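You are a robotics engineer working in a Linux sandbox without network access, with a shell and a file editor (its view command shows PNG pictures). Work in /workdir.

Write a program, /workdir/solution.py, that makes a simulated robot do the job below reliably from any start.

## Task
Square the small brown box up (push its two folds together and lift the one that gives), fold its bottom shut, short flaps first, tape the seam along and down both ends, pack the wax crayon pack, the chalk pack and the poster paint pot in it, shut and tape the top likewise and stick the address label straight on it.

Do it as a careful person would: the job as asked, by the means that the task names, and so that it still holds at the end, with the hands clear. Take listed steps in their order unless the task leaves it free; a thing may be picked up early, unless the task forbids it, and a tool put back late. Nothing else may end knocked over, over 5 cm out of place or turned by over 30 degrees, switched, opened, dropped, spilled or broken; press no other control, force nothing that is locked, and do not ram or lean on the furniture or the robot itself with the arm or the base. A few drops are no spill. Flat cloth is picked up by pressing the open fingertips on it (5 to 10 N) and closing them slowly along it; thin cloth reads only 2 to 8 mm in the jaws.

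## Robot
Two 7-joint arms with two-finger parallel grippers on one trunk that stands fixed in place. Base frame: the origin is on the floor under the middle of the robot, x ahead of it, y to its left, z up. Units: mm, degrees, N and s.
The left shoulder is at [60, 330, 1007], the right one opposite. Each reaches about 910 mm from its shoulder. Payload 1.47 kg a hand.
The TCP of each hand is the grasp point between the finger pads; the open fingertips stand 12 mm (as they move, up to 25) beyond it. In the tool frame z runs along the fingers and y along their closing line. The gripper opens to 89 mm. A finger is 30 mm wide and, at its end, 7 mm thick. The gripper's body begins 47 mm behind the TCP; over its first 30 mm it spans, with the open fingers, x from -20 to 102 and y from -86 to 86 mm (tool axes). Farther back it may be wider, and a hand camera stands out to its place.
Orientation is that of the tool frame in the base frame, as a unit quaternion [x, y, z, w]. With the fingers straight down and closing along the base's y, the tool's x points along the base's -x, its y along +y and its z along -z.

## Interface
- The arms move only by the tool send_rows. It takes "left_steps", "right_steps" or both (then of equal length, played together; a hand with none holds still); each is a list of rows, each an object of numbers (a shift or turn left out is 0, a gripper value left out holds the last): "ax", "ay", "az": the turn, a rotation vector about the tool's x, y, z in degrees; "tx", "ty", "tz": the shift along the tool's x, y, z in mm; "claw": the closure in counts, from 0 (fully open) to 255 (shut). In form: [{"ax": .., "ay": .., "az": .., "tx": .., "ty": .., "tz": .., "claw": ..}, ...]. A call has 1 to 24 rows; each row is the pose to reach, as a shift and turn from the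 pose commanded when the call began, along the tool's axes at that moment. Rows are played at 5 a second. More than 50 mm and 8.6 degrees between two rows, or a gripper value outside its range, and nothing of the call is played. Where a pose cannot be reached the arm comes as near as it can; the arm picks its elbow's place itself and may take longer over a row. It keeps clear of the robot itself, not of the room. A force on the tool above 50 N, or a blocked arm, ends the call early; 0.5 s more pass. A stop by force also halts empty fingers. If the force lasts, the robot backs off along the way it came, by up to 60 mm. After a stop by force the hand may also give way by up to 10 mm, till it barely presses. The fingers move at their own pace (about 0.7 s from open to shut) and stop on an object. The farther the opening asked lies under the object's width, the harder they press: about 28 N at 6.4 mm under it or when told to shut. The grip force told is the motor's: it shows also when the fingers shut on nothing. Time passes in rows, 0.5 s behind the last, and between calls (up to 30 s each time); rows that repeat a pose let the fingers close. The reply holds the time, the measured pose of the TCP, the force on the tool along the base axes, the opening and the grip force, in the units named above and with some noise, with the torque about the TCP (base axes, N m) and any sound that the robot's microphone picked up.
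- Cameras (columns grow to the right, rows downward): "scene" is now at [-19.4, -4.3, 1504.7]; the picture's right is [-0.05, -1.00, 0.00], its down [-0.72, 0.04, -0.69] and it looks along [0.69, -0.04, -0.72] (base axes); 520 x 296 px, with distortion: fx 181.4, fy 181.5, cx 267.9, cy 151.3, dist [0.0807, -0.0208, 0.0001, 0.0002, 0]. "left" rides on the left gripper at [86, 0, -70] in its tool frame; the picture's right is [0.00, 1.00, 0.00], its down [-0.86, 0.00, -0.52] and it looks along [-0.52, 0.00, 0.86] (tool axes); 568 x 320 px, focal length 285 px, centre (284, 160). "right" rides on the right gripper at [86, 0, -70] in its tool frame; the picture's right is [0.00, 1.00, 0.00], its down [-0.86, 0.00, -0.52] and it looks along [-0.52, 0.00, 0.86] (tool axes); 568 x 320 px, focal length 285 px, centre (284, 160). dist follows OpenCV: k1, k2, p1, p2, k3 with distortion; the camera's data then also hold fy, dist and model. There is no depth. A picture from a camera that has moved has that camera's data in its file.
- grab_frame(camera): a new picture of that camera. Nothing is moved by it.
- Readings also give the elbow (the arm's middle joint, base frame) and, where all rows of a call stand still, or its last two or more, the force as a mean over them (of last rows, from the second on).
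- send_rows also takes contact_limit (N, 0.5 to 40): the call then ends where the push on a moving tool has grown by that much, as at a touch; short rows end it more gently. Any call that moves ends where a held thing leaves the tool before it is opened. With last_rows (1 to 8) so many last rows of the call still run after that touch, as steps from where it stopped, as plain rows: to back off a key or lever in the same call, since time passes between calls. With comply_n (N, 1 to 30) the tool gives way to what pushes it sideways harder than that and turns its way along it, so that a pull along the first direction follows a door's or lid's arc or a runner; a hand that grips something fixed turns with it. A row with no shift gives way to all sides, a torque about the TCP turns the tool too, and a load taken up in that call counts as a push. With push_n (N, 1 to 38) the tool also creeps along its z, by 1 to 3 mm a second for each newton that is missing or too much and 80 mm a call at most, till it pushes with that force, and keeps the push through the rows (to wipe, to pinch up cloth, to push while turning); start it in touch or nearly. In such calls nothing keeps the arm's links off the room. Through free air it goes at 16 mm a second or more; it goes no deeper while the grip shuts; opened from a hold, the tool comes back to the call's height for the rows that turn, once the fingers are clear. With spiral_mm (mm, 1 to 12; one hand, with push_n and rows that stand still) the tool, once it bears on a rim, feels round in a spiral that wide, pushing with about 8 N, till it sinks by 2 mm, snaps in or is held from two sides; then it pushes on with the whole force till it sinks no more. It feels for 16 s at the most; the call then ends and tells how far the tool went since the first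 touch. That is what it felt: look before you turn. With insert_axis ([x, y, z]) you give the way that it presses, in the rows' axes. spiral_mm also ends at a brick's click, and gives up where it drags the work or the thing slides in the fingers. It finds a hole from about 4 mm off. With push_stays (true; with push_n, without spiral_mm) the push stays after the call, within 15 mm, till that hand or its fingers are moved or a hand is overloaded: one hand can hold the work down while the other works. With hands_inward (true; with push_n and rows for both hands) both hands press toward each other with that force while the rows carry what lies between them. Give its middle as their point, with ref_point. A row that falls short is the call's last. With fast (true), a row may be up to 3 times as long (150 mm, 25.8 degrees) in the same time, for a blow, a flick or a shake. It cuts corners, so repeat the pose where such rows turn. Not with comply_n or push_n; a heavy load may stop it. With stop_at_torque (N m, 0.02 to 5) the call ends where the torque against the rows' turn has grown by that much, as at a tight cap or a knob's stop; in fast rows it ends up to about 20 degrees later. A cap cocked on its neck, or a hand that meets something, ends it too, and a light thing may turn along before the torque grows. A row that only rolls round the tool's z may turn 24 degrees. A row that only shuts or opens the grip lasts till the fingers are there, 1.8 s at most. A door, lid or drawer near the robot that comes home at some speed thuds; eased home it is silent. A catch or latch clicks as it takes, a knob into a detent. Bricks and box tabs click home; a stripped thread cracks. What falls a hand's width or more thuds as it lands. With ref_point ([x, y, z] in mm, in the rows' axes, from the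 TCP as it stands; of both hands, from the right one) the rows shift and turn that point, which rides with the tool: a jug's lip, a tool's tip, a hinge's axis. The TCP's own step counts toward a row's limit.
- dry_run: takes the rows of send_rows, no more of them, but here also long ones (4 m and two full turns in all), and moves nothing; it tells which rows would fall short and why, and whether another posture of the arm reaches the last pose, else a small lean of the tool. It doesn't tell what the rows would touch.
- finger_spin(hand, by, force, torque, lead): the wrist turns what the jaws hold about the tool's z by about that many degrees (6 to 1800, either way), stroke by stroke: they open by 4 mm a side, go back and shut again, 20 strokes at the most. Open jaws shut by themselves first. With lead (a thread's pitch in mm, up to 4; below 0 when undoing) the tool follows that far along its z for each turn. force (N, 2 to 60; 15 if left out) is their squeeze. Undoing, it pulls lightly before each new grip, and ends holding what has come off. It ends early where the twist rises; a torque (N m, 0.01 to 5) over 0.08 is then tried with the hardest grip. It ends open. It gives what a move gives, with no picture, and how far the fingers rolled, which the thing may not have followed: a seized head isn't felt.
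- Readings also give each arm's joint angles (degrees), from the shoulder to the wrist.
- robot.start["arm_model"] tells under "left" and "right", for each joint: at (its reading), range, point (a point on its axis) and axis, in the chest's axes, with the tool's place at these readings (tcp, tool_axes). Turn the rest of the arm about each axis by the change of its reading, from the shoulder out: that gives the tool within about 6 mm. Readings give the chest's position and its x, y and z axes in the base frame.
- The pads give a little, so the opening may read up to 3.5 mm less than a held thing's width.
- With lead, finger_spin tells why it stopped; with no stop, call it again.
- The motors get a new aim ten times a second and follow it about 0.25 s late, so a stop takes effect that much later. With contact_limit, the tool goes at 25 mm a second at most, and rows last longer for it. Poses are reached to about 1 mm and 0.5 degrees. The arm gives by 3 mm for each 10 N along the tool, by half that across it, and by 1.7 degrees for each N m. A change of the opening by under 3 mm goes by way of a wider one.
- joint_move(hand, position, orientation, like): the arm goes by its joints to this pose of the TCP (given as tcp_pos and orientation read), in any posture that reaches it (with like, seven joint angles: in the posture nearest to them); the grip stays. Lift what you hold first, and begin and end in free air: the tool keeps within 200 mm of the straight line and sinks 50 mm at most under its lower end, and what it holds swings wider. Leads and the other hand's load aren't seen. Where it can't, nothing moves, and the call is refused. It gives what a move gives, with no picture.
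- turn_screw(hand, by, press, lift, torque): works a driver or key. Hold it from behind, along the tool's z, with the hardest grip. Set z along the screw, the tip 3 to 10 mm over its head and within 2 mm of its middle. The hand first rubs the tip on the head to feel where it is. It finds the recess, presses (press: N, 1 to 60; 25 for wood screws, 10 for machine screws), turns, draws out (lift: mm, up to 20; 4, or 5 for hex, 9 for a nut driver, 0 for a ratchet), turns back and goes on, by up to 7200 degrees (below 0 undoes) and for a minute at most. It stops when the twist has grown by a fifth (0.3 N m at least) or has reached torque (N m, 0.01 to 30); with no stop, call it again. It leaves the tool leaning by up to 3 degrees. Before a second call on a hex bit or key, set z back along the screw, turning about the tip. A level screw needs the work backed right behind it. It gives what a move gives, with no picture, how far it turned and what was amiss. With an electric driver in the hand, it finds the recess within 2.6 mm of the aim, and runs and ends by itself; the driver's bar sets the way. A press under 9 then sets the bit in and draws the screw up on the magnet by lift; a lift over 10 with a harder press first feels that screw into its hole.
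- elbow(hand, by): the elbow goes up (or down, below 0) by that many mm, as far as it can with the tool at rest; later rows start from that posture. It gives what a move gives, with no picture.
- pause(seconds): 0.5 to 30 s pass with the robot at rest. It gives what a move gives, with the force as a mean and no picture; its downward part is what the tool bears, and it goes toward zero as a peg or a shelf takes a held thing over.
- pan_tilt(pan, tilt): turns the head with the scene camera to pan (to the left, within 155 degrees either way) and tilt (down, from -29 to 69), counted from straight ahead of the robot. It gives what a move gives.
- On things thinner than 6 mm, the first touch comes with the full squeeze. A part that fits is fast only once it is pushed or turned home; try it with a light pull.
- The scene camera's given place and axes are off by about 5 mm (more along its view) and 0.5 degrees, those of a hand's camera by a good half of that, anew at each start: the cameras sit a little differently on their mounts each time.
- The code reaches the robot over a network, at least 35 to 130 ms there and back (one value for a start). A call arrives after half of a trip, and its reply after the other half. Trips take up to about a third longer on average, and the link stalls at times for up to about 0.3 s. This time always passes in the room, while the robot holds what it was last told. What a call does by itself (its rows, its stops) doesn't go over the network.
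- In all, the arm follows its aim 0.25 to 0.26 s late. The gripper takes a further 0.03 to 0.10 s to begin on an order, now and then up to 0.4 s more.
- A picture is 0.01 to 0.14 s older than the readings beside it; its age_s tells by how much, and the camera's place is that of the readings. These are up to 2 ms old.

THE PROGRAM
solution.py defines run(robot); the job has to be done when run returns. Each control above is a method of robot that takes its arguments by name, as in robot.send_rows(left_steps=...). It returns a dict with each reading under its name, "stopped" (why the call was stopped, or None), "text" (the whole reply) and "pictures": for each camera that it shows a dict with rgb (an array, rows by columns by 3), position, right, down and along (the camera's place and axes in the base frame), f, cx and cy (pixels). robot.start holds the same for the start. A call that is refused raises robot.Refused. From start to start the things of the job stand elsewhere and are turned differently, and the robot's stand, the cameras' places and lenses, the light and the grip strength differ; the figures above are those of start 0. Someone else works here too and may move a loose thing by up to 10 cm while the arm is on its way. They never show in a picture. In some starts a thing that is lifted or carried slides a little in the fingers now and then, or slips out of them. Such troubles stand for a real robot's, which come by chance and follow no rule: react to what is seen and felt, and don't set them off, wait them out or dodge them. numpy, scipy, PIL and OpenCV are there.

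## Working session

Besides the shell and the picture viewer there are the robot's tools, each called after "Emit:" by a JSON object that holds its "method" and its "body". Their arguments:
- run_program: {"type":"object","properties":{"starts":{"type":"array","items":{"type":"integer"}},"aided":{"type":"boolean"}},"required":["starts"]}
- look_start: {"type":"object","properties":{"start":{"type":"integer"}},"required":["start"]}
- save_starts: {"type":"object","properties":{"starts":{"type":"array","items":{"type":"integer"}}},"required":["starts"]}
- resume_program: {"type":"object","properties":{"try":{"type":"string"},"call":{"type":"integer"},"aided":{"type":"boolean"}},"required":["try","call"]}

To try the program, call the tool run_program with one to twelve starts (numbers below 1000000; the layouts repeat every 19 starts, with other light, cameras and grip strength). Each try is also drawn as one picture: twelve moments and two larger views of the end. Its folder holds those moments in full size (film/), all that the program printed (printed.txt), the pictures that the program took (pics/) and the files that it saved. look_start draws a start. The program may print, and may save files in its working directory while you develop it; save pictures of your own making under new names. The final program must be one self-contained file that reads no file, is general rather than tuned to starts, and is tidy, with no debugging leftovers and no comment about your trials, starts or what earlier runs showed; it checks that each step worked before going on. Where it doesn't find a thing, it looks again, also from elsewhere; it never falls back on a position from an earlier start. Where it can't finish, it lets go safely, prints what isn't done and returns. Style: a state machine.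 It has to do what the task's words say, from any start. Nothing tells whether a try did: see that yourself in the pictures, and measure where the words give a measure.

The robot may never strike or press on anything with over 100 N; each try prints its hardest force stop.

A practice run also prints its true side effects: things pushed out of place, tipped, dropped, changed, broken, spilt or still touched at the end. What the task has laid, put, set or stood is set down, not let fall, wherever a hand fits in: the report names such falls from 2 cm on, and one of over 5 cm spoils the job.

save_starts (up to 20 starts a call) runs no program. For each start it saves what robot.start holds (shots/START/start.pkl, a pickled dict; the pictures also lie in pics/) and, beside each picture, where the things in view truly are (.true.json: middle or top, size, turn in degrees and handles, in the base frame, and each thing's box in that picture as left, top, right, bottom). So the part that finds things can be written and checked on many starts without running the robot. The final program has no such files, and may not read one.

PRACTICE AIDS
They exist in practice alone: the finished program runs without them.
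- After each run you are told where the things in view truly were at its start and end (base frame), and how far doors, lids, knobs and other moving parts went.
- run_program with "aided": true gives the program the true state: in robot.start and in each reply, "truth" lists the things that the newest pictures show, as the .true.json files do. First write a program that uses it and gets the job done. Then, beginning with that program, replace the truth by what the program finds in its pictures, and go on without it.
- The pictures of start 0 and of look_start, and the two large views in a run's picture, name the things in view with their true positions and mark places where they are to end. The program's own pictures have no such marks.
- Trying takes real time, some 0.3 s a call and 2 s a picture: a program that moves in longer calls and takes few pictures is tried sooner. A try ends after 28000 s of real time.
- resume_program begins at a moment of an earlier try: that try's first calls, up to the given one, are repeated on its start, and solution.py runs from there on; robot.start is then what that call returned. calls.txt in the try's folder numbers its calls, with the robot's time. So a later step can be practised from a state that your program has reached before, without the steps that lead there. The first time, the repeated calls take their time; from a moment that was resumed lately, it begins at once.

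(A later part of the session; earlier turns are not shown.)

Emit:
{"method": "run_program", "body": {"starts": [323,195,318,305,307,311,314,321], "aided": true}}

```text
start 323: the program ran to its end; ended at 823 s after 387 calls; force stops 0; side effects: none; picture: runs/090_start323/film.png
truly, at the start (base frame, mm): small brown box middle [693.0, -188.0, 734.0], turned -94.0 degrees; wax crayon pack middle [578.0, 16.0, 741.0], turned -89.0 degrees; small brown box inside top [649.0, -185.0, 810.0], turned -94.0 degrees; chalk pack middle [627.0, 155.0, 748.0], turned 70.0 degrees; poster paint pot middle [742.0, 216.0, 758.0], turned -159.0 degrees; address label middle [848.0, 35.0, 805.0], turned -92.0 degrees; small brown box front bottom flap middle [605.0, -181.0, 734.0], turned to 0.0 degrees (shut 90.0, open 0.0); small brown box left bottom flap middle [611.0, -147.0, 740.0], turned to 0.0 degrees (shut 90.0, open 0.0); small brown box back bottom flap middle [593.0, -331.0, 743.0], turned to 0.0 degrees (shut 90.0, open 0.0); small brown box left wall middle [696.0, -153.0, 740.0], turned to 2.0 degrees (shut 90.0, open 0.0); small brown box back wall middle [682.0, -338.0, 743.0], turned to 178.0 degrees (shut 90.0, open 0.0)
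truly, at the end (base frame, mm): small brown box middle [674.0, -179.0, 784.0], turned -37.0 degrees; chalk pack middle [585.0, -226.0, 779.0], turned -96.0 degrees; poster paint pot middle [665.0, -269.0, 767.0], turned -86.0 degrees; address label middle [848.0, 35.0, 805.0], turned -92.0 degrees; small brown box back top flap middle [576.0, -306.0, 873.0], turned to -9.1 degrees (shut 90.0, open 0.0); small brown box left top flap middle [546.0, -180.0, 868.0], turned to 17.6 degrees (shut 90.0, open 0.0); small brown box right top flap middle [716.0, -308.0, 869.0], turned to 0.0 degrees (shut 90.0, open 0.0); small brown box front top flap middle [678.0, -174.0, 873.0], turned to -9.8 degrees (shut 90.0, open 0.0); small brown box back wall middle [580.0, -301.0, 784.0], turned to 89.4 degrees (shut 90.0, open 0.0); small brown box right wall middle [716.0, -308.0, 784.0], turned to 90.6 degrees (shut 90.0, open 0.0); small brown box left wall middle [537.0, -173.0, 784.0], turned to 90.6 degrees (shut 90.0, open 0.0); small brown box right bottom flap middle [686.0, -284.0, 737.0], turned to 89.8 degrees (shut 90.0, open 0.0); small brown box left bottom flap middle [568.0, -196.0, 737.0], turned to 89.8 degrees (shut 90.0, open 0.0); small brown box front bottom flap middle [651.0, -210.0, 734.0], turned to 90.1 degrees (shut 90.0, open 0.0); small yellow t-shirt middle [731.0, 560.0, 737.0]; red tape gun middle [678.0, -531.0, 759.0], turned 6.0 degrees
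truly, parts that move: small brown box front bottom flap turns from 90 (shut) to 0 (open) degrees: 0 at the start, 0 to 90.3 on the way, 90.1 at the end; small brown box left bottom flap turns from 90 (shut) to 0 (open) degrees: 0 at the start, 0 to 96.3 on the way, 89.8 at the end; small brown box back bottom flap turns from 90 (shut) to 0 (open) degrees: 0 at the start, -1.9 to 90.3 on the way, 90.1 at the end; small brown box left wall turns from 90 (shut) to 0 (open) degrees: 2 at the start, 2 to 132.4 on the way, 90.6 at the end; small brown box back wall turns from 90 (shut) to 0 (open) degrees: 178 at the start, 47.6 to 178 on the way, 89.4 at the end; small brown box back top flap turns from 90 (shut) to 0 (open) degrees: 0 at the start, -24.8 to 3.3 on the way, -9.1 at the end; small brown box front top flap turns from 90 (shut) to 0 (open) degrees: 0 at the start, -26.8 to 1.4 on the way, -9.8 at the end; small brown box left top flap turns from 90 (shut) to 0 (open) degrees: 0 at the start, 0 to 36.1 on the way, 17.6 at the end
@313 set_down: the left hand lost its load
@344 set_down: the left hand lost its load
HALT fold_short_flaps 387

start 195: the program ran to its end; ended at 951 s after 465 calls; force stops 0; side effects: parcel chalk was dropped, not set down; picture: runs/090_start195/film.png
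truly, at the start (base frame, mm): wax crayon pack middle [602.0, 27.0, 741.0], turned 25.0 degrees; small brown box inside top [676.0, -171.0, 810.0], turned -122.0 degrees; chalk pack middle [625.0, 203.0, 748.0], turned -165.0 degrees; poster paint pot middle [777.0, 191.0, 758.0], turned -68.0 degrees; address label middle [797.0, 54.0, 805.0], turned -80.0 degrees; small brown box back bottom flap middle [559.0, -275.0, 743.0], turned to 0.0 degrees (shut 90.0, open 0.0); small brown box right bottom flap middle [544.0, -307.0, 736.0], turned to -0.0 degrees (shut 90.0, open 0.0); small brown box back wall middle [635.0, -322.0, 743.0], turned to 178.0 degrees (shut 90.0, open 0.0); small brown box front bottom flap middle [638.0, -148.0, 734.0], turned to 0.0 degrees (shut 90.0, open 0.0); small brown box left bottom flap middle [660.0, -120.0, 740.0], turned to 0.0 degrees (shut 90.0, open 0.0)
truly, at the end (base frame, mm): small brown box middle [678.0, -175.0, 784.0], turned -37.0 degrees; wax crayon pack middle [590.0, -223.0, 750.0], turned 83.0 degrees; chalk pack middle [714.0, -236.0, 763.0], turned 140.0 degrees; poster paint pot middle [665.0, -266.0, 767.0], turned 86.0 degrees; address label middle [797.0, 54.0, 805.0], turned -80.0 degrees; small brown box back top flap middle [580.0, -300.0, 873.0], turned to -7.7 degrees (shut 90.0, open 0.0); small brown box left top flap middle [547.0, -174.0, 868.0], turned to 12.4 degrees (shut 90.0, open 0.0); small brown box right top flap middle [720.0, -303.0, 869.0], turned to 0.0 degrees (shut 90.0, open 0.0); small brown box back wall middle [583.0, -296.0, 784.0], turned to 88.6 degrees (shut 90.0, open 0.0); small brown box front top flap middle [682.0, -170.0, 873.0], turned to -10.1 degrees (shut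 90.0, open 0.0); small brown box left wall middle [541.0, -169.0, 784.0], turned to 91.4 degrees (shut 90.0, open 0.0); small brown box right wall middle [720.0, -303.0, 784.0], turned to 91.4 degrees (shut 90.0, open 0.0); small brown box back bottom flap middle [606.0, -266.0, 734.0], turned to 90.0 degrees (shut 90.0, open 0.0); small brown box left bottom flap middle [571.0, -192.0, 737.0], turned to 89.7 degrees (shut 90.0, open 0.0); small brown box right bottom flap middle [690.0, -279.0, 737.0], turned to 89.7 degrees (shut 90.0, open 0.0); small brown box front bottom flap middle [655.0, -206.0, 734.0], turned to 90.0 degrees (shut 90.0, open 0.0)
truly, parts that move: small brown box back bottom flap turns from 90 (shut) to 0 (open) degrees: 0 at the start, -1.9 to 90.3 on the way, 90 at the end; small brown box right bottom flap turns from 90 (shut) to 0 (open) degrees: -0 at the start, -0 to 96.5 on the way, 89.7 at the end; small brown box back wall turns from 90 (shut) to 0 (open) degrees: 178 at the start, 47.1 to 178 on the way, 88.6 at the end; small brown box front bottom flap turns from 90 (shut) to 0 (open) degrees: 0 at the start, 0 to 90.3 on the way, 90 at the end; small brown box left bottom flap turns from 90 (shut) to 0 (open) degrees: 0 at the start, 0 to 98.6 on the way, 89.7 at the end; small brown box back top flap turns from 90 (shut) to 0 (open) degrees: 0 at the start, -23 to 3.8 on the way, -7.7 at the end; small brown box left wall turns from 90 (shut) to 0 (open) degrees: 2 at the start, 2 to 132.9 on the way, 91.4 at the end; small brown box front top flap turns from 90 (shut) to 0 (open) degrees: 0 at the start, -27.5 to 1.8 on the way, -10.1 at the end
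@231 pack: the right hand lost its load
@264 pack: the right hand lost its load
@326 fetch: the left hand lost its load
@389 pack: the right hand lost its load
@421 set_down: the left hand lost its load
HALT fold_short_flaps 465

start 318: the program ran to its end; ended at 1021 s after 512 calls; force stops 0; side effects: parcel paint was dropped, not set down; picture: runs/090_start318/film.png
truly, at the start (base frame, mm): small brown box middle [608.0, -261.0, 734.0], turned -81.0 degrees; wax crayon pack middle [569.0, -52.0, 741.0], turned 108.0 degrees; small brown box inside top [564.0, -268.0, 810.0], turned -81.0 degrees; chalk pack middle [553.0, 38.0, 748.0], turned 103.0 degrees; poster paint pot middle [732.0, 137.0, 758.0], turned 39.0 degrees; address label middle [711.0, -1.0, 805.0], turned -94.0 degrees; small brown box left bottom flap middle [518.0, -240.0, 740.0], turned to 0.0 degrees (shut 90.0, open 0.0); small brown box front bottom flap middle [520.0, -275.0, 734.0], turned to 0.0 degrees (shut 90.0, open 0.0); small brown box left wall middle [602.0, -226.0, 740.0], turned to 2.0 degrees (shut 90.0, open 0.0); small brown box back bottom flap middle [545.0, -423.0, 743.0], turned to 0.0 degrees (shut 90.0, open 0.0); small brown box back wall middle [632.0, -409.0, 743.0], turned to 178.0 degrees (shut 90.0, open 0.0); label feeder middle [712.0, -1.0, 767.0], turned -94.0 degrees; small brown box left top flap middle [686.0, -212.0, 740.0], turned to 0.0 degrees (shut 90.0, open 0.0); small brown box front top flap middle [696.0, -246.0, 734.0], turned to 0.0 degrees (shut 90.0, open 0.0); small brown box back top flap middle [720.0, -394.0, 743.0], turned to 0.0 degrees (shut 90.0, open 0.0)
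truly, at the end (base frame, mm): small brown box middle [674.0, -199.0, 785.0], turned -37.0 degrees; wax crayon pack middle [587.0, -245.0, 786.0], turned -97.0 degrees; poster paint pot middle [692.0, -275.0, 767.0], turned 20.0 degrees; address label middle [712.0, -1.0, 805.0], turned -93.0 degrees; small brown box back top flap middle [577.0, -325.0, 873.0], turned to -8.9 degrees (shut 90.0, open 0.0); small brown box left top flap middle [547.0, -200.0, 868.0], turned to 17.3 degrees (shut 90.0, open 0.0); small brown box right top flap middle [717.0, -327.0, 870.0], turned to 0.0 degrees (shut 90.0, open 0.0); small brown box front top flap middle [678.0, -193.0, 873.0], turned to -10.4 degrees (shut 90.0, open 0.0); small brown box back wall middle [581.0, -321.0, 784.0], turned to 89.4 degrees (shut 90.0, open 0.0); small brown box right wall middle [717.0, -327.0, 785.0], turned to 90.6 degrees (shut 90.0, open 0.0); small brown box left wall middle [538.0, -193.0, 785.0], turned to 90.6 degrees (shut 90.0, open 0.0); small brown box left bottom flap middle [568.0, -216.0, 738.0], turned to 89.7 degrees (shut 90.0, open 0.0); small brown box right bottom flap middle [687.0, -303.0, 738.0], turned to 89.7 degrees (shut 90.0, open 0.0); small brown box front bottom flap middle [651.0, -229.0, 734.0], turned to 89.8 degrees (shut 90.0, open 0.0); small yellow t-shirt middle [731.0, 510.0, 737.0]; red tape gun middle [657.0, -587.0, 759.0], turned 1.0 degrees
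truly, parts that move: small brown box left bottom flap turns from 90 (shut) to 0 (open) degrees: 0 at the start, 0 to 98.9 on the way, 89.7 at the end; small brown box front bottom flap turns from 90 (shut) to 0 (open) degrees: 0 at the start, -1.5 to 90.3 on the way, 89.8 at the end; small brown box left wall turns from 90 (shut) to 0 (open) degrees: 2 at the start, 2 to 132.8 on the way, 90.6 at the end; small brown box back bottom flap turns from 90 (shut) to 0 (open) degrees: 0 at the start, -2 to 90.3 on the way, 90 at the end; small brown box back wall turns from 90 (shut) to 0 (open) degrees: 178 at the start, 47.2 to 178 on the way, 89.4 at the end; small brown box left top flap turns from 90 (shut) to 0 (open) degrees: 0 at the start, 0 to 37.5 on the way, 17.3 at the end; small brown box front top flap turns from 90 (shut) to 0 (open) degrees: 0 at the start, -27.2 to 2.1 on the way, -10.4 at the end; small brown box back top flap turns from 90 (shut) to 0 (open) degrees: 0 at the start, -24.2 to 4 on the way, -8.9 at the end
@323 pack: the right hand lost its load
@388 pack: the right hand lost its load
@414 drag: the wax crayon pack is no longer where it was
HALT fold_short_flaps 512

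start 305: the program ran to its end; ended at 1271 s after 601 calls; force stops 0; side effects: parcel paint was dropped, not set down; picture: runs/090_start305/film.png
truly, at the start (base frame, mm): small brown box middle [656.0, -293.0, 734.0], turned -93.0 degrees; wax crayon pack middle [592.0, -68.0, 741.0], turned 75.0 degrees; small brown box inside top [612.0, -290.0, 810.0], turned -93.0 degrees; chalk pack middle [578.0, 50.0, 748.0], turned -8.0 degrees; poster paint pot middle [554.0, 138.0, 758.0], turned -7.0 degrees; address label middle [806.0, -21.0, 805.0], turned -72.0 degrees; small brown box back bottom flap middle [560.0, -438.0, 743.0], turned to 0.0 degrees (shut 90.0, open 0.0); small brown box front bottom flap middle [568.0, -288.0, 734.0], turned to 0.0 degrees (shut 90.0, open 0.0); small brown box left bottom flap middle [574.0, -253.0, 740.0], turned to 0.0 degrees (shut 90.0, open 0.0); small brown box back wall middle [648.0, -443.0, 743.0], turned to 178.0 degrees (shut 90.0, open 0.0); small brown box left wall middle [658.0, -258.0, 740.0], turned to 2.0 degrees (shut 90.0, open 0.0); small brown box back top flap middle [737.0, -447.0, 743.0], turned to 0.0 degrees (shut 90.0, open 0.0); small brown box front top flap middle [745.0, -298.0, 734.0], turned to 0.0 degrees (shut 90.0, open 0.0); small brown box left top flap middle [743.0, -262.0, 740.0], turned to 0.0 degrees (shut 90.0, open 0.0)
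truly, at the end (base frame, mm): small brown box middle [678.0, -196.0, 784.0], turned -37.0 degrees; wax crayon pack middle [588.0, -243.0, 786.0], turned -97.0 degrees; poster paint pot middle [717.0, -48.0, 758.0], turned 156.0 degrees; address label middle [806.0, -21.0, 805.0], turned -72.0 degrees; small brown box back top flap middle [577.0, -320.0, 873.0], turned to -8.9 degrees (shut 90.0, open 0.0); small brown box back wall middle [581.0, -316.0, 784.0], turned to 87.8 degrees (shut 90.0, open 0.0); small brown box right top flap middle [719.0, -323.0, 869.0], turned to 0.0 degrees (shut 90.0, open 0.0); small brown box left top flap middle [547.0, -194.0, 868.0], turned to 13.5 degrees (shut 90.0, open 0.0); small yellow t-shirt middle [731.0, 460.0, 737.0]; red tape gun middle [638.0, -628.0, 759.0], turned 11.0 degrees; small brown box front top flap middle [682.0, -191.0, 873.0], turned to -10.2 degrees (shut 90.0, open 0.0); small brown box right wall middle [718.0, -323.0, 784.0], turned to 92.2 degrees (shut 90.0, open 0.0); small brown box left wall middle [540.0, -189.0, 784.0], turned to 92.2 degrees (shut 90.0, open 0.0); small brown box right bottom flap middle [689.0, -299.0, 737.0], turned to 89.8 degrees (shut 90.0, open 0.0)
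truly, parts that move: small brown box back bottom flap turns from 90 (shut) to 0 (open) degrees: 0 at the start, -2 to 90.3 on the way, 90 at the end; small brown box front bottom flap turns from 90 (shut) to 0 (open) degrees: 0 at the start, 0 to 90.3 on the way, 90.1 at the end; small brown box left bottom flap turns from 90 (shut) to 0 (open) degrees: 0 at the start, 0 to 100.1 on the way, 89.8 at the end; small brown box back wall turns from 90 (shut) to 0 (open) degrees: 178 at the start, 46.1 to 178 on the way, 87.8 at the end; small brown box left wall turns from 90 (shut) to 0 (open) degrees: 2 at the start, 2 to 133.9 on the way, 92.2 at the end; small brown box back top flap turns from 90 (shut) to 0 (open) degrees: 0 at the start, -24.1 to 3.9 on the way, -8.9 at the end; small brown box front top flap turns from 90 (shut) to 0 (open) degrees: 0 at the start, -27.8 to 1.7 on the way, -10.2 at the end; small brown box left top flap turns from 90 (shut) to 0 (open) degrees: 0 at the start, 0 to 35.8 on the way, 13.5 at the end
@284 pack: the right hand lost its load
@380 pack: the right hand lost its load
@443 pack: the right hand lost its load
@472 find_goods: no hand gets at the goods
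@497 find_goods: the poster paint pot is nowhere to be seen
@524 drag: the poster paint pot is no longer where it was
@549 find_goods: no hand gets at the goods
@572 find_goods: no hand gets at the goods
@595 find_goods: no hand gets at the goods
Not done: pack the poster paint pot; shut and tape the top; stick the label on
END None 601

start 307: the program ran to its end; ended at 1020 s after 541 calls; force stops 0; side effects: parcel crayons on the floor; parcel crayons was dropped, not set down; parcel paint was dropped, not set down; picture: runs/090_start307/film.png
truly, at the start (base frame, mm): small brown box middle [642.0, -189.0, 734.0], turned -89.0 degrees; wax crayon pack middle [640.0, 253.0, 741.0], turned 77.0 degrees; small brown box inside top [598.0, -190.0, 810.0], turned -89.0 degrees; chalk pack middle [619.0, 123.0, 748.0], turned -59.0 degrees; poster paint pot middle [714.0, -24.0, 758.0], turned 130.0 degrees; address label middle [843.0, 58.0, 805.0], turned -90.0 degrees; small brown box left bottom flap middle [557.0, -155.0, 740.0], turned to 0.0 degrees (shut 90.0, open 0.0); small brown box front bottom flap middle [554.0, -191.0, 734.0], turned to 0.0 degrees (shut 90.0, open 0.0); small brown box back bottom flap middle [556.0, -340.0, 743.0], turned to 0.0 degrees (shut 90.0, open 0.0); small brown box left wall middle [642.0, -154.0, 740.0], turned to 2.0 degrees (shut 90.0, open 0.0); small brown box back wall middle [645.0, -339.0, 743.0], turned to 178.0 degrees (shut 90.0, open 0.0)
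truly, at the end (base frame, mm): small brown box middle [679.0, -175.0, 784.0], turned -37.0 degrees; wax crayon pack middle [356.0, -92.0, 11.0], turned 179.0 degrees; chalk pack middle [591.0, -221.0, 757.0], turned -97.0 degrees; poster paint pot middle [675.0, -217.0, 766.0], turned 147.0 degrees; address label middle [843.0, 58.0, 805.0], turned -90.0 degrees; small brown box back top flap middle [579.0, -301.0, 873.0], turned to -9.6 degrees (shut 90.0, open 0.0); small brown box back wall middle [583.0, -296.0, 784.0], turned to 89.1 degrees (shut 90.0, open 0.0); small brown box right top flap middle [720.0, -304.0, 869.0], turned to 0.0 degrees (shut 90.0, open 0.0); small brown box left top flap middle [550.0, -174.0, 868.0], turned to 15.7 degrees (shut 90.0, open 0.0); red tape gun middle [679.0, -540.0, 759.0], turned 9.0 degrees; small brown box right wall middle [720.0, -304.0, 784.0], turned to 90.9 degrees (shut 90.0, open 0.0); small brown box front top flap middle [683.0, -170.0, 873.0], turned to -10.9 degrees (shut 90.0, open 0.0); small brown box back bottom flap middle [606.0, -266.0, 734.0], turned to 90.1 degrees (shut 90.0, open 0.0); small yellow t-shirt middle [731.0, 560.0, 737.0]; small brown box left wall middle [542.0, -168.0, 784.0], turned to 90.9 degrees (shut 90.0, open 0.0); small brown box right bottom flap middle [690.0, -280.0, 737.0], turned to 89.8 degrees (shut 90.0, open 0.0)
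truly, parts that move: small brown box left bottom flap turns from 90 (shut) to 0 (open) degrees: 0 at the start, 0 to 98.2 on the way, 89.8 at the end; small brown box front bottom flap turns from 90 (shut) to 0 (open) degrees: 0 at the start, -1.5 to 90.3 on the way, 90.1 at the end; small brown box back bottom flap turns from 90 (shut) to 0 (open) degrees: 0 at the start, -2.1 to 90.3 on the way, 90.1 at the end; small brown box left wall turns from 90 (shut) to 0 (open) degrees: 2 at the start, 2 to 133.6 on the way, 90.9 at the end; small brown box back wall turns from 90 (shut) to 0 (open) degrees: 178 at the start, 46.4 to 178 on the way, 89.1 at the end; small brown box back top flap turns from 90 (shut) to 0 (open) degrees: 0 at the start, -25.6 to 4 on the way, -9.6 at the end; small brown box left top flap turns from 90 (shut) to 0 (open) degrees: 0 at the start, 0 to 36 on the way, 15.7 at the end; small brown box front top flap turns from 90 (shut) to 0 (open) degrees: 0 at the start, -27.8 to 1.5 on the way, -10.9 at the end
@250 pack: the right hand lost its load
@313 pack: the right hand lost its load
@408 pack: the right hand lost its load
@435 find_goods: the wax crayon pack is nowhere to be seen
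@460 find_goods: the wax crayon pack is nowhere to be seen
@485 find_goods: the wax crayon pack is nowhere to be seen
@510 find_goods: the wax crayon pack is nowhere to be seen
@535 find_goods: the wax crayon pack is nowhere to be seen
Not done: pack the wax crayon pack; shut and tape the top; stick the label on
END None 541

start 311: the program ran to its end; ended at 891 s after 431 calls; force stops 0; side effects: parcel paint was dropped, not set down; parcel crayons was dropped, not set down; picture: runs/090_start311/film.png
truly, at the start (base frame, mm): wax crayon pack middle [692.0, 10.0, 741.0], turned -84.0 degrees; small brown box inside top [620.0, -199.0, 810.0], turned -80.0 degrees; chalk pack middle [654.0, 100.0, 748.0], turned 76.0 degrees; poster paint pot middle [763.0, 204.0, 758.0], turned 111.0 degrees; address label middle [875.0, 45.0, 805.0], turned -94.0 degrees; small brown box left bottom flap middle [575.0, -172.0, 740.0], turned to 0.0 degrees (shut 90.0, open 0.0); small brown box front bottom flap middle [577.0, -207.0, 734.0], turned to 0.0 degrees (shut 90.0, open 0.0); small brown box back bottom flap middle [603.0, -355.0, 743.0], turned to 0.0 degrees (shut 90.0, open 0.0); small brown box left wall middle [658.0, -157.0, 740.0], turned to 2.0 degrees (shut 90.0, open 0.0); small brown box back wall middle [690.0, -339.0, 743.0], turned to 178.0 degrees (shut 90.0, open 0.0)
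truly, at the end (base frame, mm): small brown box middle [696.0, -175.0, 784.0], turned -35.0 degrees; wax crayon pack middle [573.0, -215.0, 750.0], turned 146.0 degrees; chalk pack middle [626.0, -222.0, 772.0], turned -104.0 degrees; poster paint pot middle [741.0, -245.0, 763.0], turned 53.0 degrees; address label middle [875.0, 45.0, 805.0], turned -94.0 degrees; small brown box back top flap middle [604.0, -304.0, 873.0], turned to -7.6 degrees (shut 90.0, open 0.0); small brown box left top flap middle [566.0, -178.0, 868.0], turned to 12.5 degrees (shut 90.0, open 0.0); small brown box right top flap middle [744.0, -301.0, 869.0], turned to -0.0 degrees (shut 90.0, open 0.0); small brown box front top flap middle [700.0, -169.0, 873.0], turned to -9.5 degrees (shut 90.0, open 0.0); small brown box back wall middle [607.0, -299.0, 784.0], turned to 89.0 degrees (shut 90.0, open 0.0); small brown box right wall middle [743.0, -301.0, 784.0], turned to 91.0 degrees (shut 90.0, open 0.0); small brown box left wall middle [560.0, -173.0, 784.0], turned to 91.0 degrees (shut 90.0, open 0.0); small brown box left bottom flap middle [591.0, -196.0, 737.0], turned to 89.8 degrees (shut 90.0, open 0.0); small brown box right bottom flap middle [713.0, -278.0, 737.0], turned to 89.8 degrees (shut 90.0, open 0.0); small brown box front bottom flap middle [675.0, -206.0, 734.0], turned to 90.1 degrees (shut 90.0, open 0.0); red tape gun middle [682.0, -513.0, 760.0], turned 20.0 degrees
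truly, parts that move: small brown box left bottom flap turns from 90 (shut) to 0 (open) degrees: 0 at the start, 0 to 97.7 on the way, 89.8 at the end; small brown box front bottom flap turns from 90 (shut) to 0 (open) degrees: 0 at the start, -0.1 to 90.3 on the way, 90.1 at the end; small brown box back bottom flap turns from 90 (shut) to 0 (open) degrees: 0 at the start, -2.1 to 90.3 on the way, 90.1 at the end; small brown box left wall turns from 90 (shut) to 0 (open) degrees: 2 at the start, 2 to 132.8 on the way, 91 at the end; small brown box back wall turns from 90 (shut) to 0 (open) degrees: 178 at the start, 47.2 to 178 on the way, 89 at the end; small brown box back top flap turns from 90 (shut) to 0 (open) degrees: 0 at the start, -22.7 to 3.9 on the way, -7.6 at the end; small brown box left top flap turns from 90 (shut) to 0 (open) degrees: 0 at the start, 0 to 35.8 on the way, 12.5 at the end; small brown box front top flap turns from 90 (shut) to 0 (open) degrees: 0 at the start, -25.9 to 1.1 on the way, -9.5 at the end
@291 pack: the right hand lost its load
@324 pack: the right hand lost its load
@419 pack: the right hand lost its load
HALT fold_short_flaps 431

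start 314: the program ran to its end; ended at 767 s after 366 calls; force stops 0; side effects: parcel paint was dropped, not set down; picture: runs/090_start314/film.png
truly, at the start (base frame, mm): small brown box middle [673.0, -185.0, 734.0], turned -90.0 degrees; wax crayon pack middle [663.0, 132.0, 741.0], turned -177.0 degrees; small brown box inside top [628.0, -185.0, 810.0], turned -90.0 degrees; chalk pack middle [573.0, 219.0, 748.0], turned -21.0 degrees; poster paint pot middle [577.0, 93.0, 758.0], turned -10.0 degrees; address label middle [803.0, 40.0, 805.0], turned -90.0 degrees; small brown box back bottom flap middle [584.0, -335.0, 743.0], turned to 0.0 degrees (shut 90.0, open 0.0); small brown box front bottom flap middle [584.0, -185.0, 734.0], turned to 0.0 degrees (shut 90.0, open 0.0); small brown box left bottom flap middle [588.0, -150.0, 740.0], turned to 0.0 degrees (shut 90.0, open 0.0); small brown box back wall middle [673.0, -335.0, 743.0], turned to 178.0 degrees (shut 90.0, open 0.0); small brown box left wall middle [673.0, -150.0, 740.0], turned to 2.0 degrees (shut 90.0, open 0.0); small brown box back top flap middle [762.0, -335.0, 743.0], turned to 0.0 degrees (shut 90.0, open 0.0); small brown box left top flap middle [758.0, -150.0, 740.0], turned to 0.0 degrees (shut 90.0, open 0.0); small brown box front top flap middle [762.0, -185.0, 734.0], turned to 0.0 degrees (shut 90.0, open 0.0)
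truly, at the end (base frame, mm): small brown box middle [675.0, -176.0, 786.0], turned -37.0 degrees; wax crayon pack middle [589.0, -219.0, 751.0], turned 83.0 degrees; chalk pack middle [586.0, -220.0, 780.0], turned -97.0 degrees; poster paint pot middle [661.0, -255.0, 768.0], turned 70.0 degrees; address label middle [803.0, 40.0, 805.0], turned -90.0 degrees; small brown box back top flap middle [575.0, -302.0, 873.0], turned to -10.4 degrees (shut 90.0, open 0.0); small brown box left top flap middle [544.0, -174.0, 869.0], turned to 12.8 degrees (shut 90.0, open 0.0); small brown box right top flap middle [717.0, -304.0, 870.0], turned to 0.0 degrees (shut 90.0, open 0.0); small brown box front top flap middle [679.0, -171.0, 874.0], turned to -10.6 degrees (shut 90.0, open 0.0); small brown box back wall middle [580.0, -296.0, 784.0], turned to 88.6 degrees (shut 90.0, open 0.0); small brown box right wall middle [717.0, -303.0, 785.0], turned to 91.4 degrees (shut 90.0, open 0.0); small brown box left wall middle [538.0, -169.0, 785.0], turned to 91.4 degrees (shut 90.0, open 0.0); small brown box left bottom flap middle [568.0, -192.0, 738.0], turned to 89.7 degrees (shut 90.0, open 0.0); small brown box right bottom flap middle [687.0, -279.0, 738.0], turned to 89.7 degrees (shut 90.0, open 0.0); small brown box front bottom flap middle [653.0, -206.0, 734.0], turned to 89.5 degrees (shut 90.0, open 0.0); small yellow t-shirt middle [731.0, 560.0, 737.0]
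truly, parts that move: small brown box back bottom flap turns from 90 (shut) to 0 (open) degrees: 0 at the start, -1.9 to 90.3 on the way, 90 at the end; small brown box front bottom flap turns from 90 (shut) to 0 (open) degrees: 0 at the start, 0 to 90.3 on the way, 89.5 at the end; small brown box left bottom flap turns from 90 (shut) to 0 (open) degrees: 0 at the start, 0 to 97.9 on the way, 89.7 at the end; small brown box back wall turns from 90 (shut) to 0 (open) degrees: 178 at the start, 47.6 to 178 on the way, 88.6 at the end; small brown box left wall turns from 90 (shut) to 0 (open) degrees: 2 at the start, 2 to 132.4 on the way, 91.4 at the end; small brown box back top flap turns from 90 (shut) to 0 (open) degrees: 0 at the start, -26.5 to 4.3 on the way, -10.4 at the end; small brown box left top flap turns from 90 (shut) to 0 (open) degrees: 0 at the start, 0 to 35.2 on the way, 12.8 at the end; small brown box front top flap turns from 90 (shut) to 0 (open) degrees: 0 at the start, -27.2 to 1.2 on the way, -10.6 at the end
@225 set_down: the left hand lost its load
@258 pack: the right hand lost its load
@323 set_down: the left hand lost its load
HALT fold_short_flaps 366

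start 321: the program ran to its end; ended at 1133 s after 530 calls; force stops 0; side effects: parcel paint on the floor; parcel paint was dropped, not set down; picture: runs/090_start321/film.png
truly, at the start (base frame, mm): small brown box middle [617.0, -324.0, 734.0], turned -89.0 degrees; wax crayon pack middle [626.0, -102.0, 741.0], turned -88.0 degrees; small brown box inside top [572.0, -325.0, 810.0], turned -89.0 degrees; chalk pack middle [595.0, -4.0, 748.0], turned 179.0 degrees; poster paint pot middle [692.0, 191.0, 758.0], turned -85.0 degrees; address label middle [843.0, -54.0, 805.0], turned -101.0 degrees; small brown box front bottom flap middle [528.0, -326.0, 734.0], turned to 0.0 degrees (shut 90.0, open 0.0); small brown box left bottom flap middle [531.0, -291.0, 740.0], turned to 0.0 degrees (shut 90.0, open 0.0); small brown box back bottom flap middle [532.0, -476.0, 743.0], turned to 0.0 degrees (shut 90.0, open 0.0); small brown box left wall middle [616.0, -289.0, 740.0], turned to 2.0 degrees (shut 90.0, open 0.0); small brown box back wall middle [620.0, -474.0, 743.0], turned to 178.0 degrees (shut 90.0, open 0.0); small brown box left top flap middle [701.0, -287.0, 740.0], turned to 0.0 degrees (shut 90.0, open 0.0); small brown box front top flap middle [706.0, -322.0, 734.0], turned to 0.0 degrees (shut 90.0, open 0.0); small brown box back top flap middle [709.0, -472.0, 743.0], turned to 0.0 degrees (shut 90.0, open 0.0)
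truly, at the end (base frame, mm): small brown box middle [678.0, -226.0, 784.0], turned -37.0 degrees; wax crayon pack middle [588.0, -271.0, 786.0], turned -97.0 degrees; poster paint pot middle [410.0, 43.0, 28.0], turned -96.0 degrees; address label middle [843.0, -54.0, 805.0], turned -101.0 degrees; small brown box back top flap middle [578.0, -349.0, 873.0], turned to -8.1 degrees (shut 90.0, open 0.0); small brown box left top flap middle [546.0, -223.0, 868.0], turned to 12.6 degrees (shut 90.0, open 0.0); small brown box back wall middle [581.0, -345.0, 784.0], turned to 88.1 degrees (shut 90.0, open 0.0); small brown box right top flap middle [718.0, -353.0, 869.0], turned to 0.0 degrees (shut 90.0, open 0.0); small yellow t-shirt middle [731.0, 460.0, 737.0]; small brown box front top flap middle [682.0, -220.0, 873.0], turned to -10.6 degrees (shut 90.0, open 0.0); small brown box left wall middle [540.0, -218.0, 784.0], turned to 91.9 degrees (shut 90.0, open 0.0); small brown box right wall middle [718.0, -353.0, 784.0], turned to 91.9 degrees (shut 90.0, open 0.0); red tape gun middle [643.0, -631.0, 759.0], turned 10.0 degrees; small brown box right bottom flap middle [689.0, -329.0, 738.0], turned to 89.8 degrees (shut 90.0, open 0.0)
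truly, parts that move: small brown box front bottom flap turns from 90 (shut) to 0 (open) degrees: 0 at the start, 0 to 90.3 on the way, 90.1 at the end; small brown box left bottom flap turns from 90 (shut) to 0 (open) degrees: 0 at the start, 0 to 96.7 on the way, 89.8 at the end; small brown box back bottom flap turns from 90 (shut) to 0 (open) degrees: 0 at the start, -1.9 to 90.3 on the way, 90.1 at the end; small brown box left wall turns from 90 (shut) to 0 (open) degrees: 2 at the start, 2 to 132.2 on the way, 91.9 at the end; small brown box back wall turns from 90 (shut) to 0 (open) degrees: 178 at the start, 47.8 to 178 on the way, 88.1 at the end; small brown box left top flap turns from 90 (shut) to 0 (open) degrees: 0 at the start, 0 to 35.2 on the way, 12.6 at the end; small brown box front top flap turns from 90 (shut) to 0 (open) degrees: 0 at the start, -28.6 to 1.1 on the way, -10.6 at the end; small brown box back top flap turns from 90 (shut) to 0 (open) degrees: 0 at the start, -23.1 to 3.4 on the way, -8.1 at the end
@283 pack: the right hand lost its load
@340 pack: the right hand lost its load
@423 find_goods: the poster paint pot is nowhere to be seen
@448 find_goods: no hand gets at the goods
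@473 find_goods: no hand gets at the goods
@501 find_goods: a pose was out of reach
@524 find_goods: no hand gets at the goods
Not done: pack the poster paint pot; shut and tape the top; stick the label on
END None 530
```

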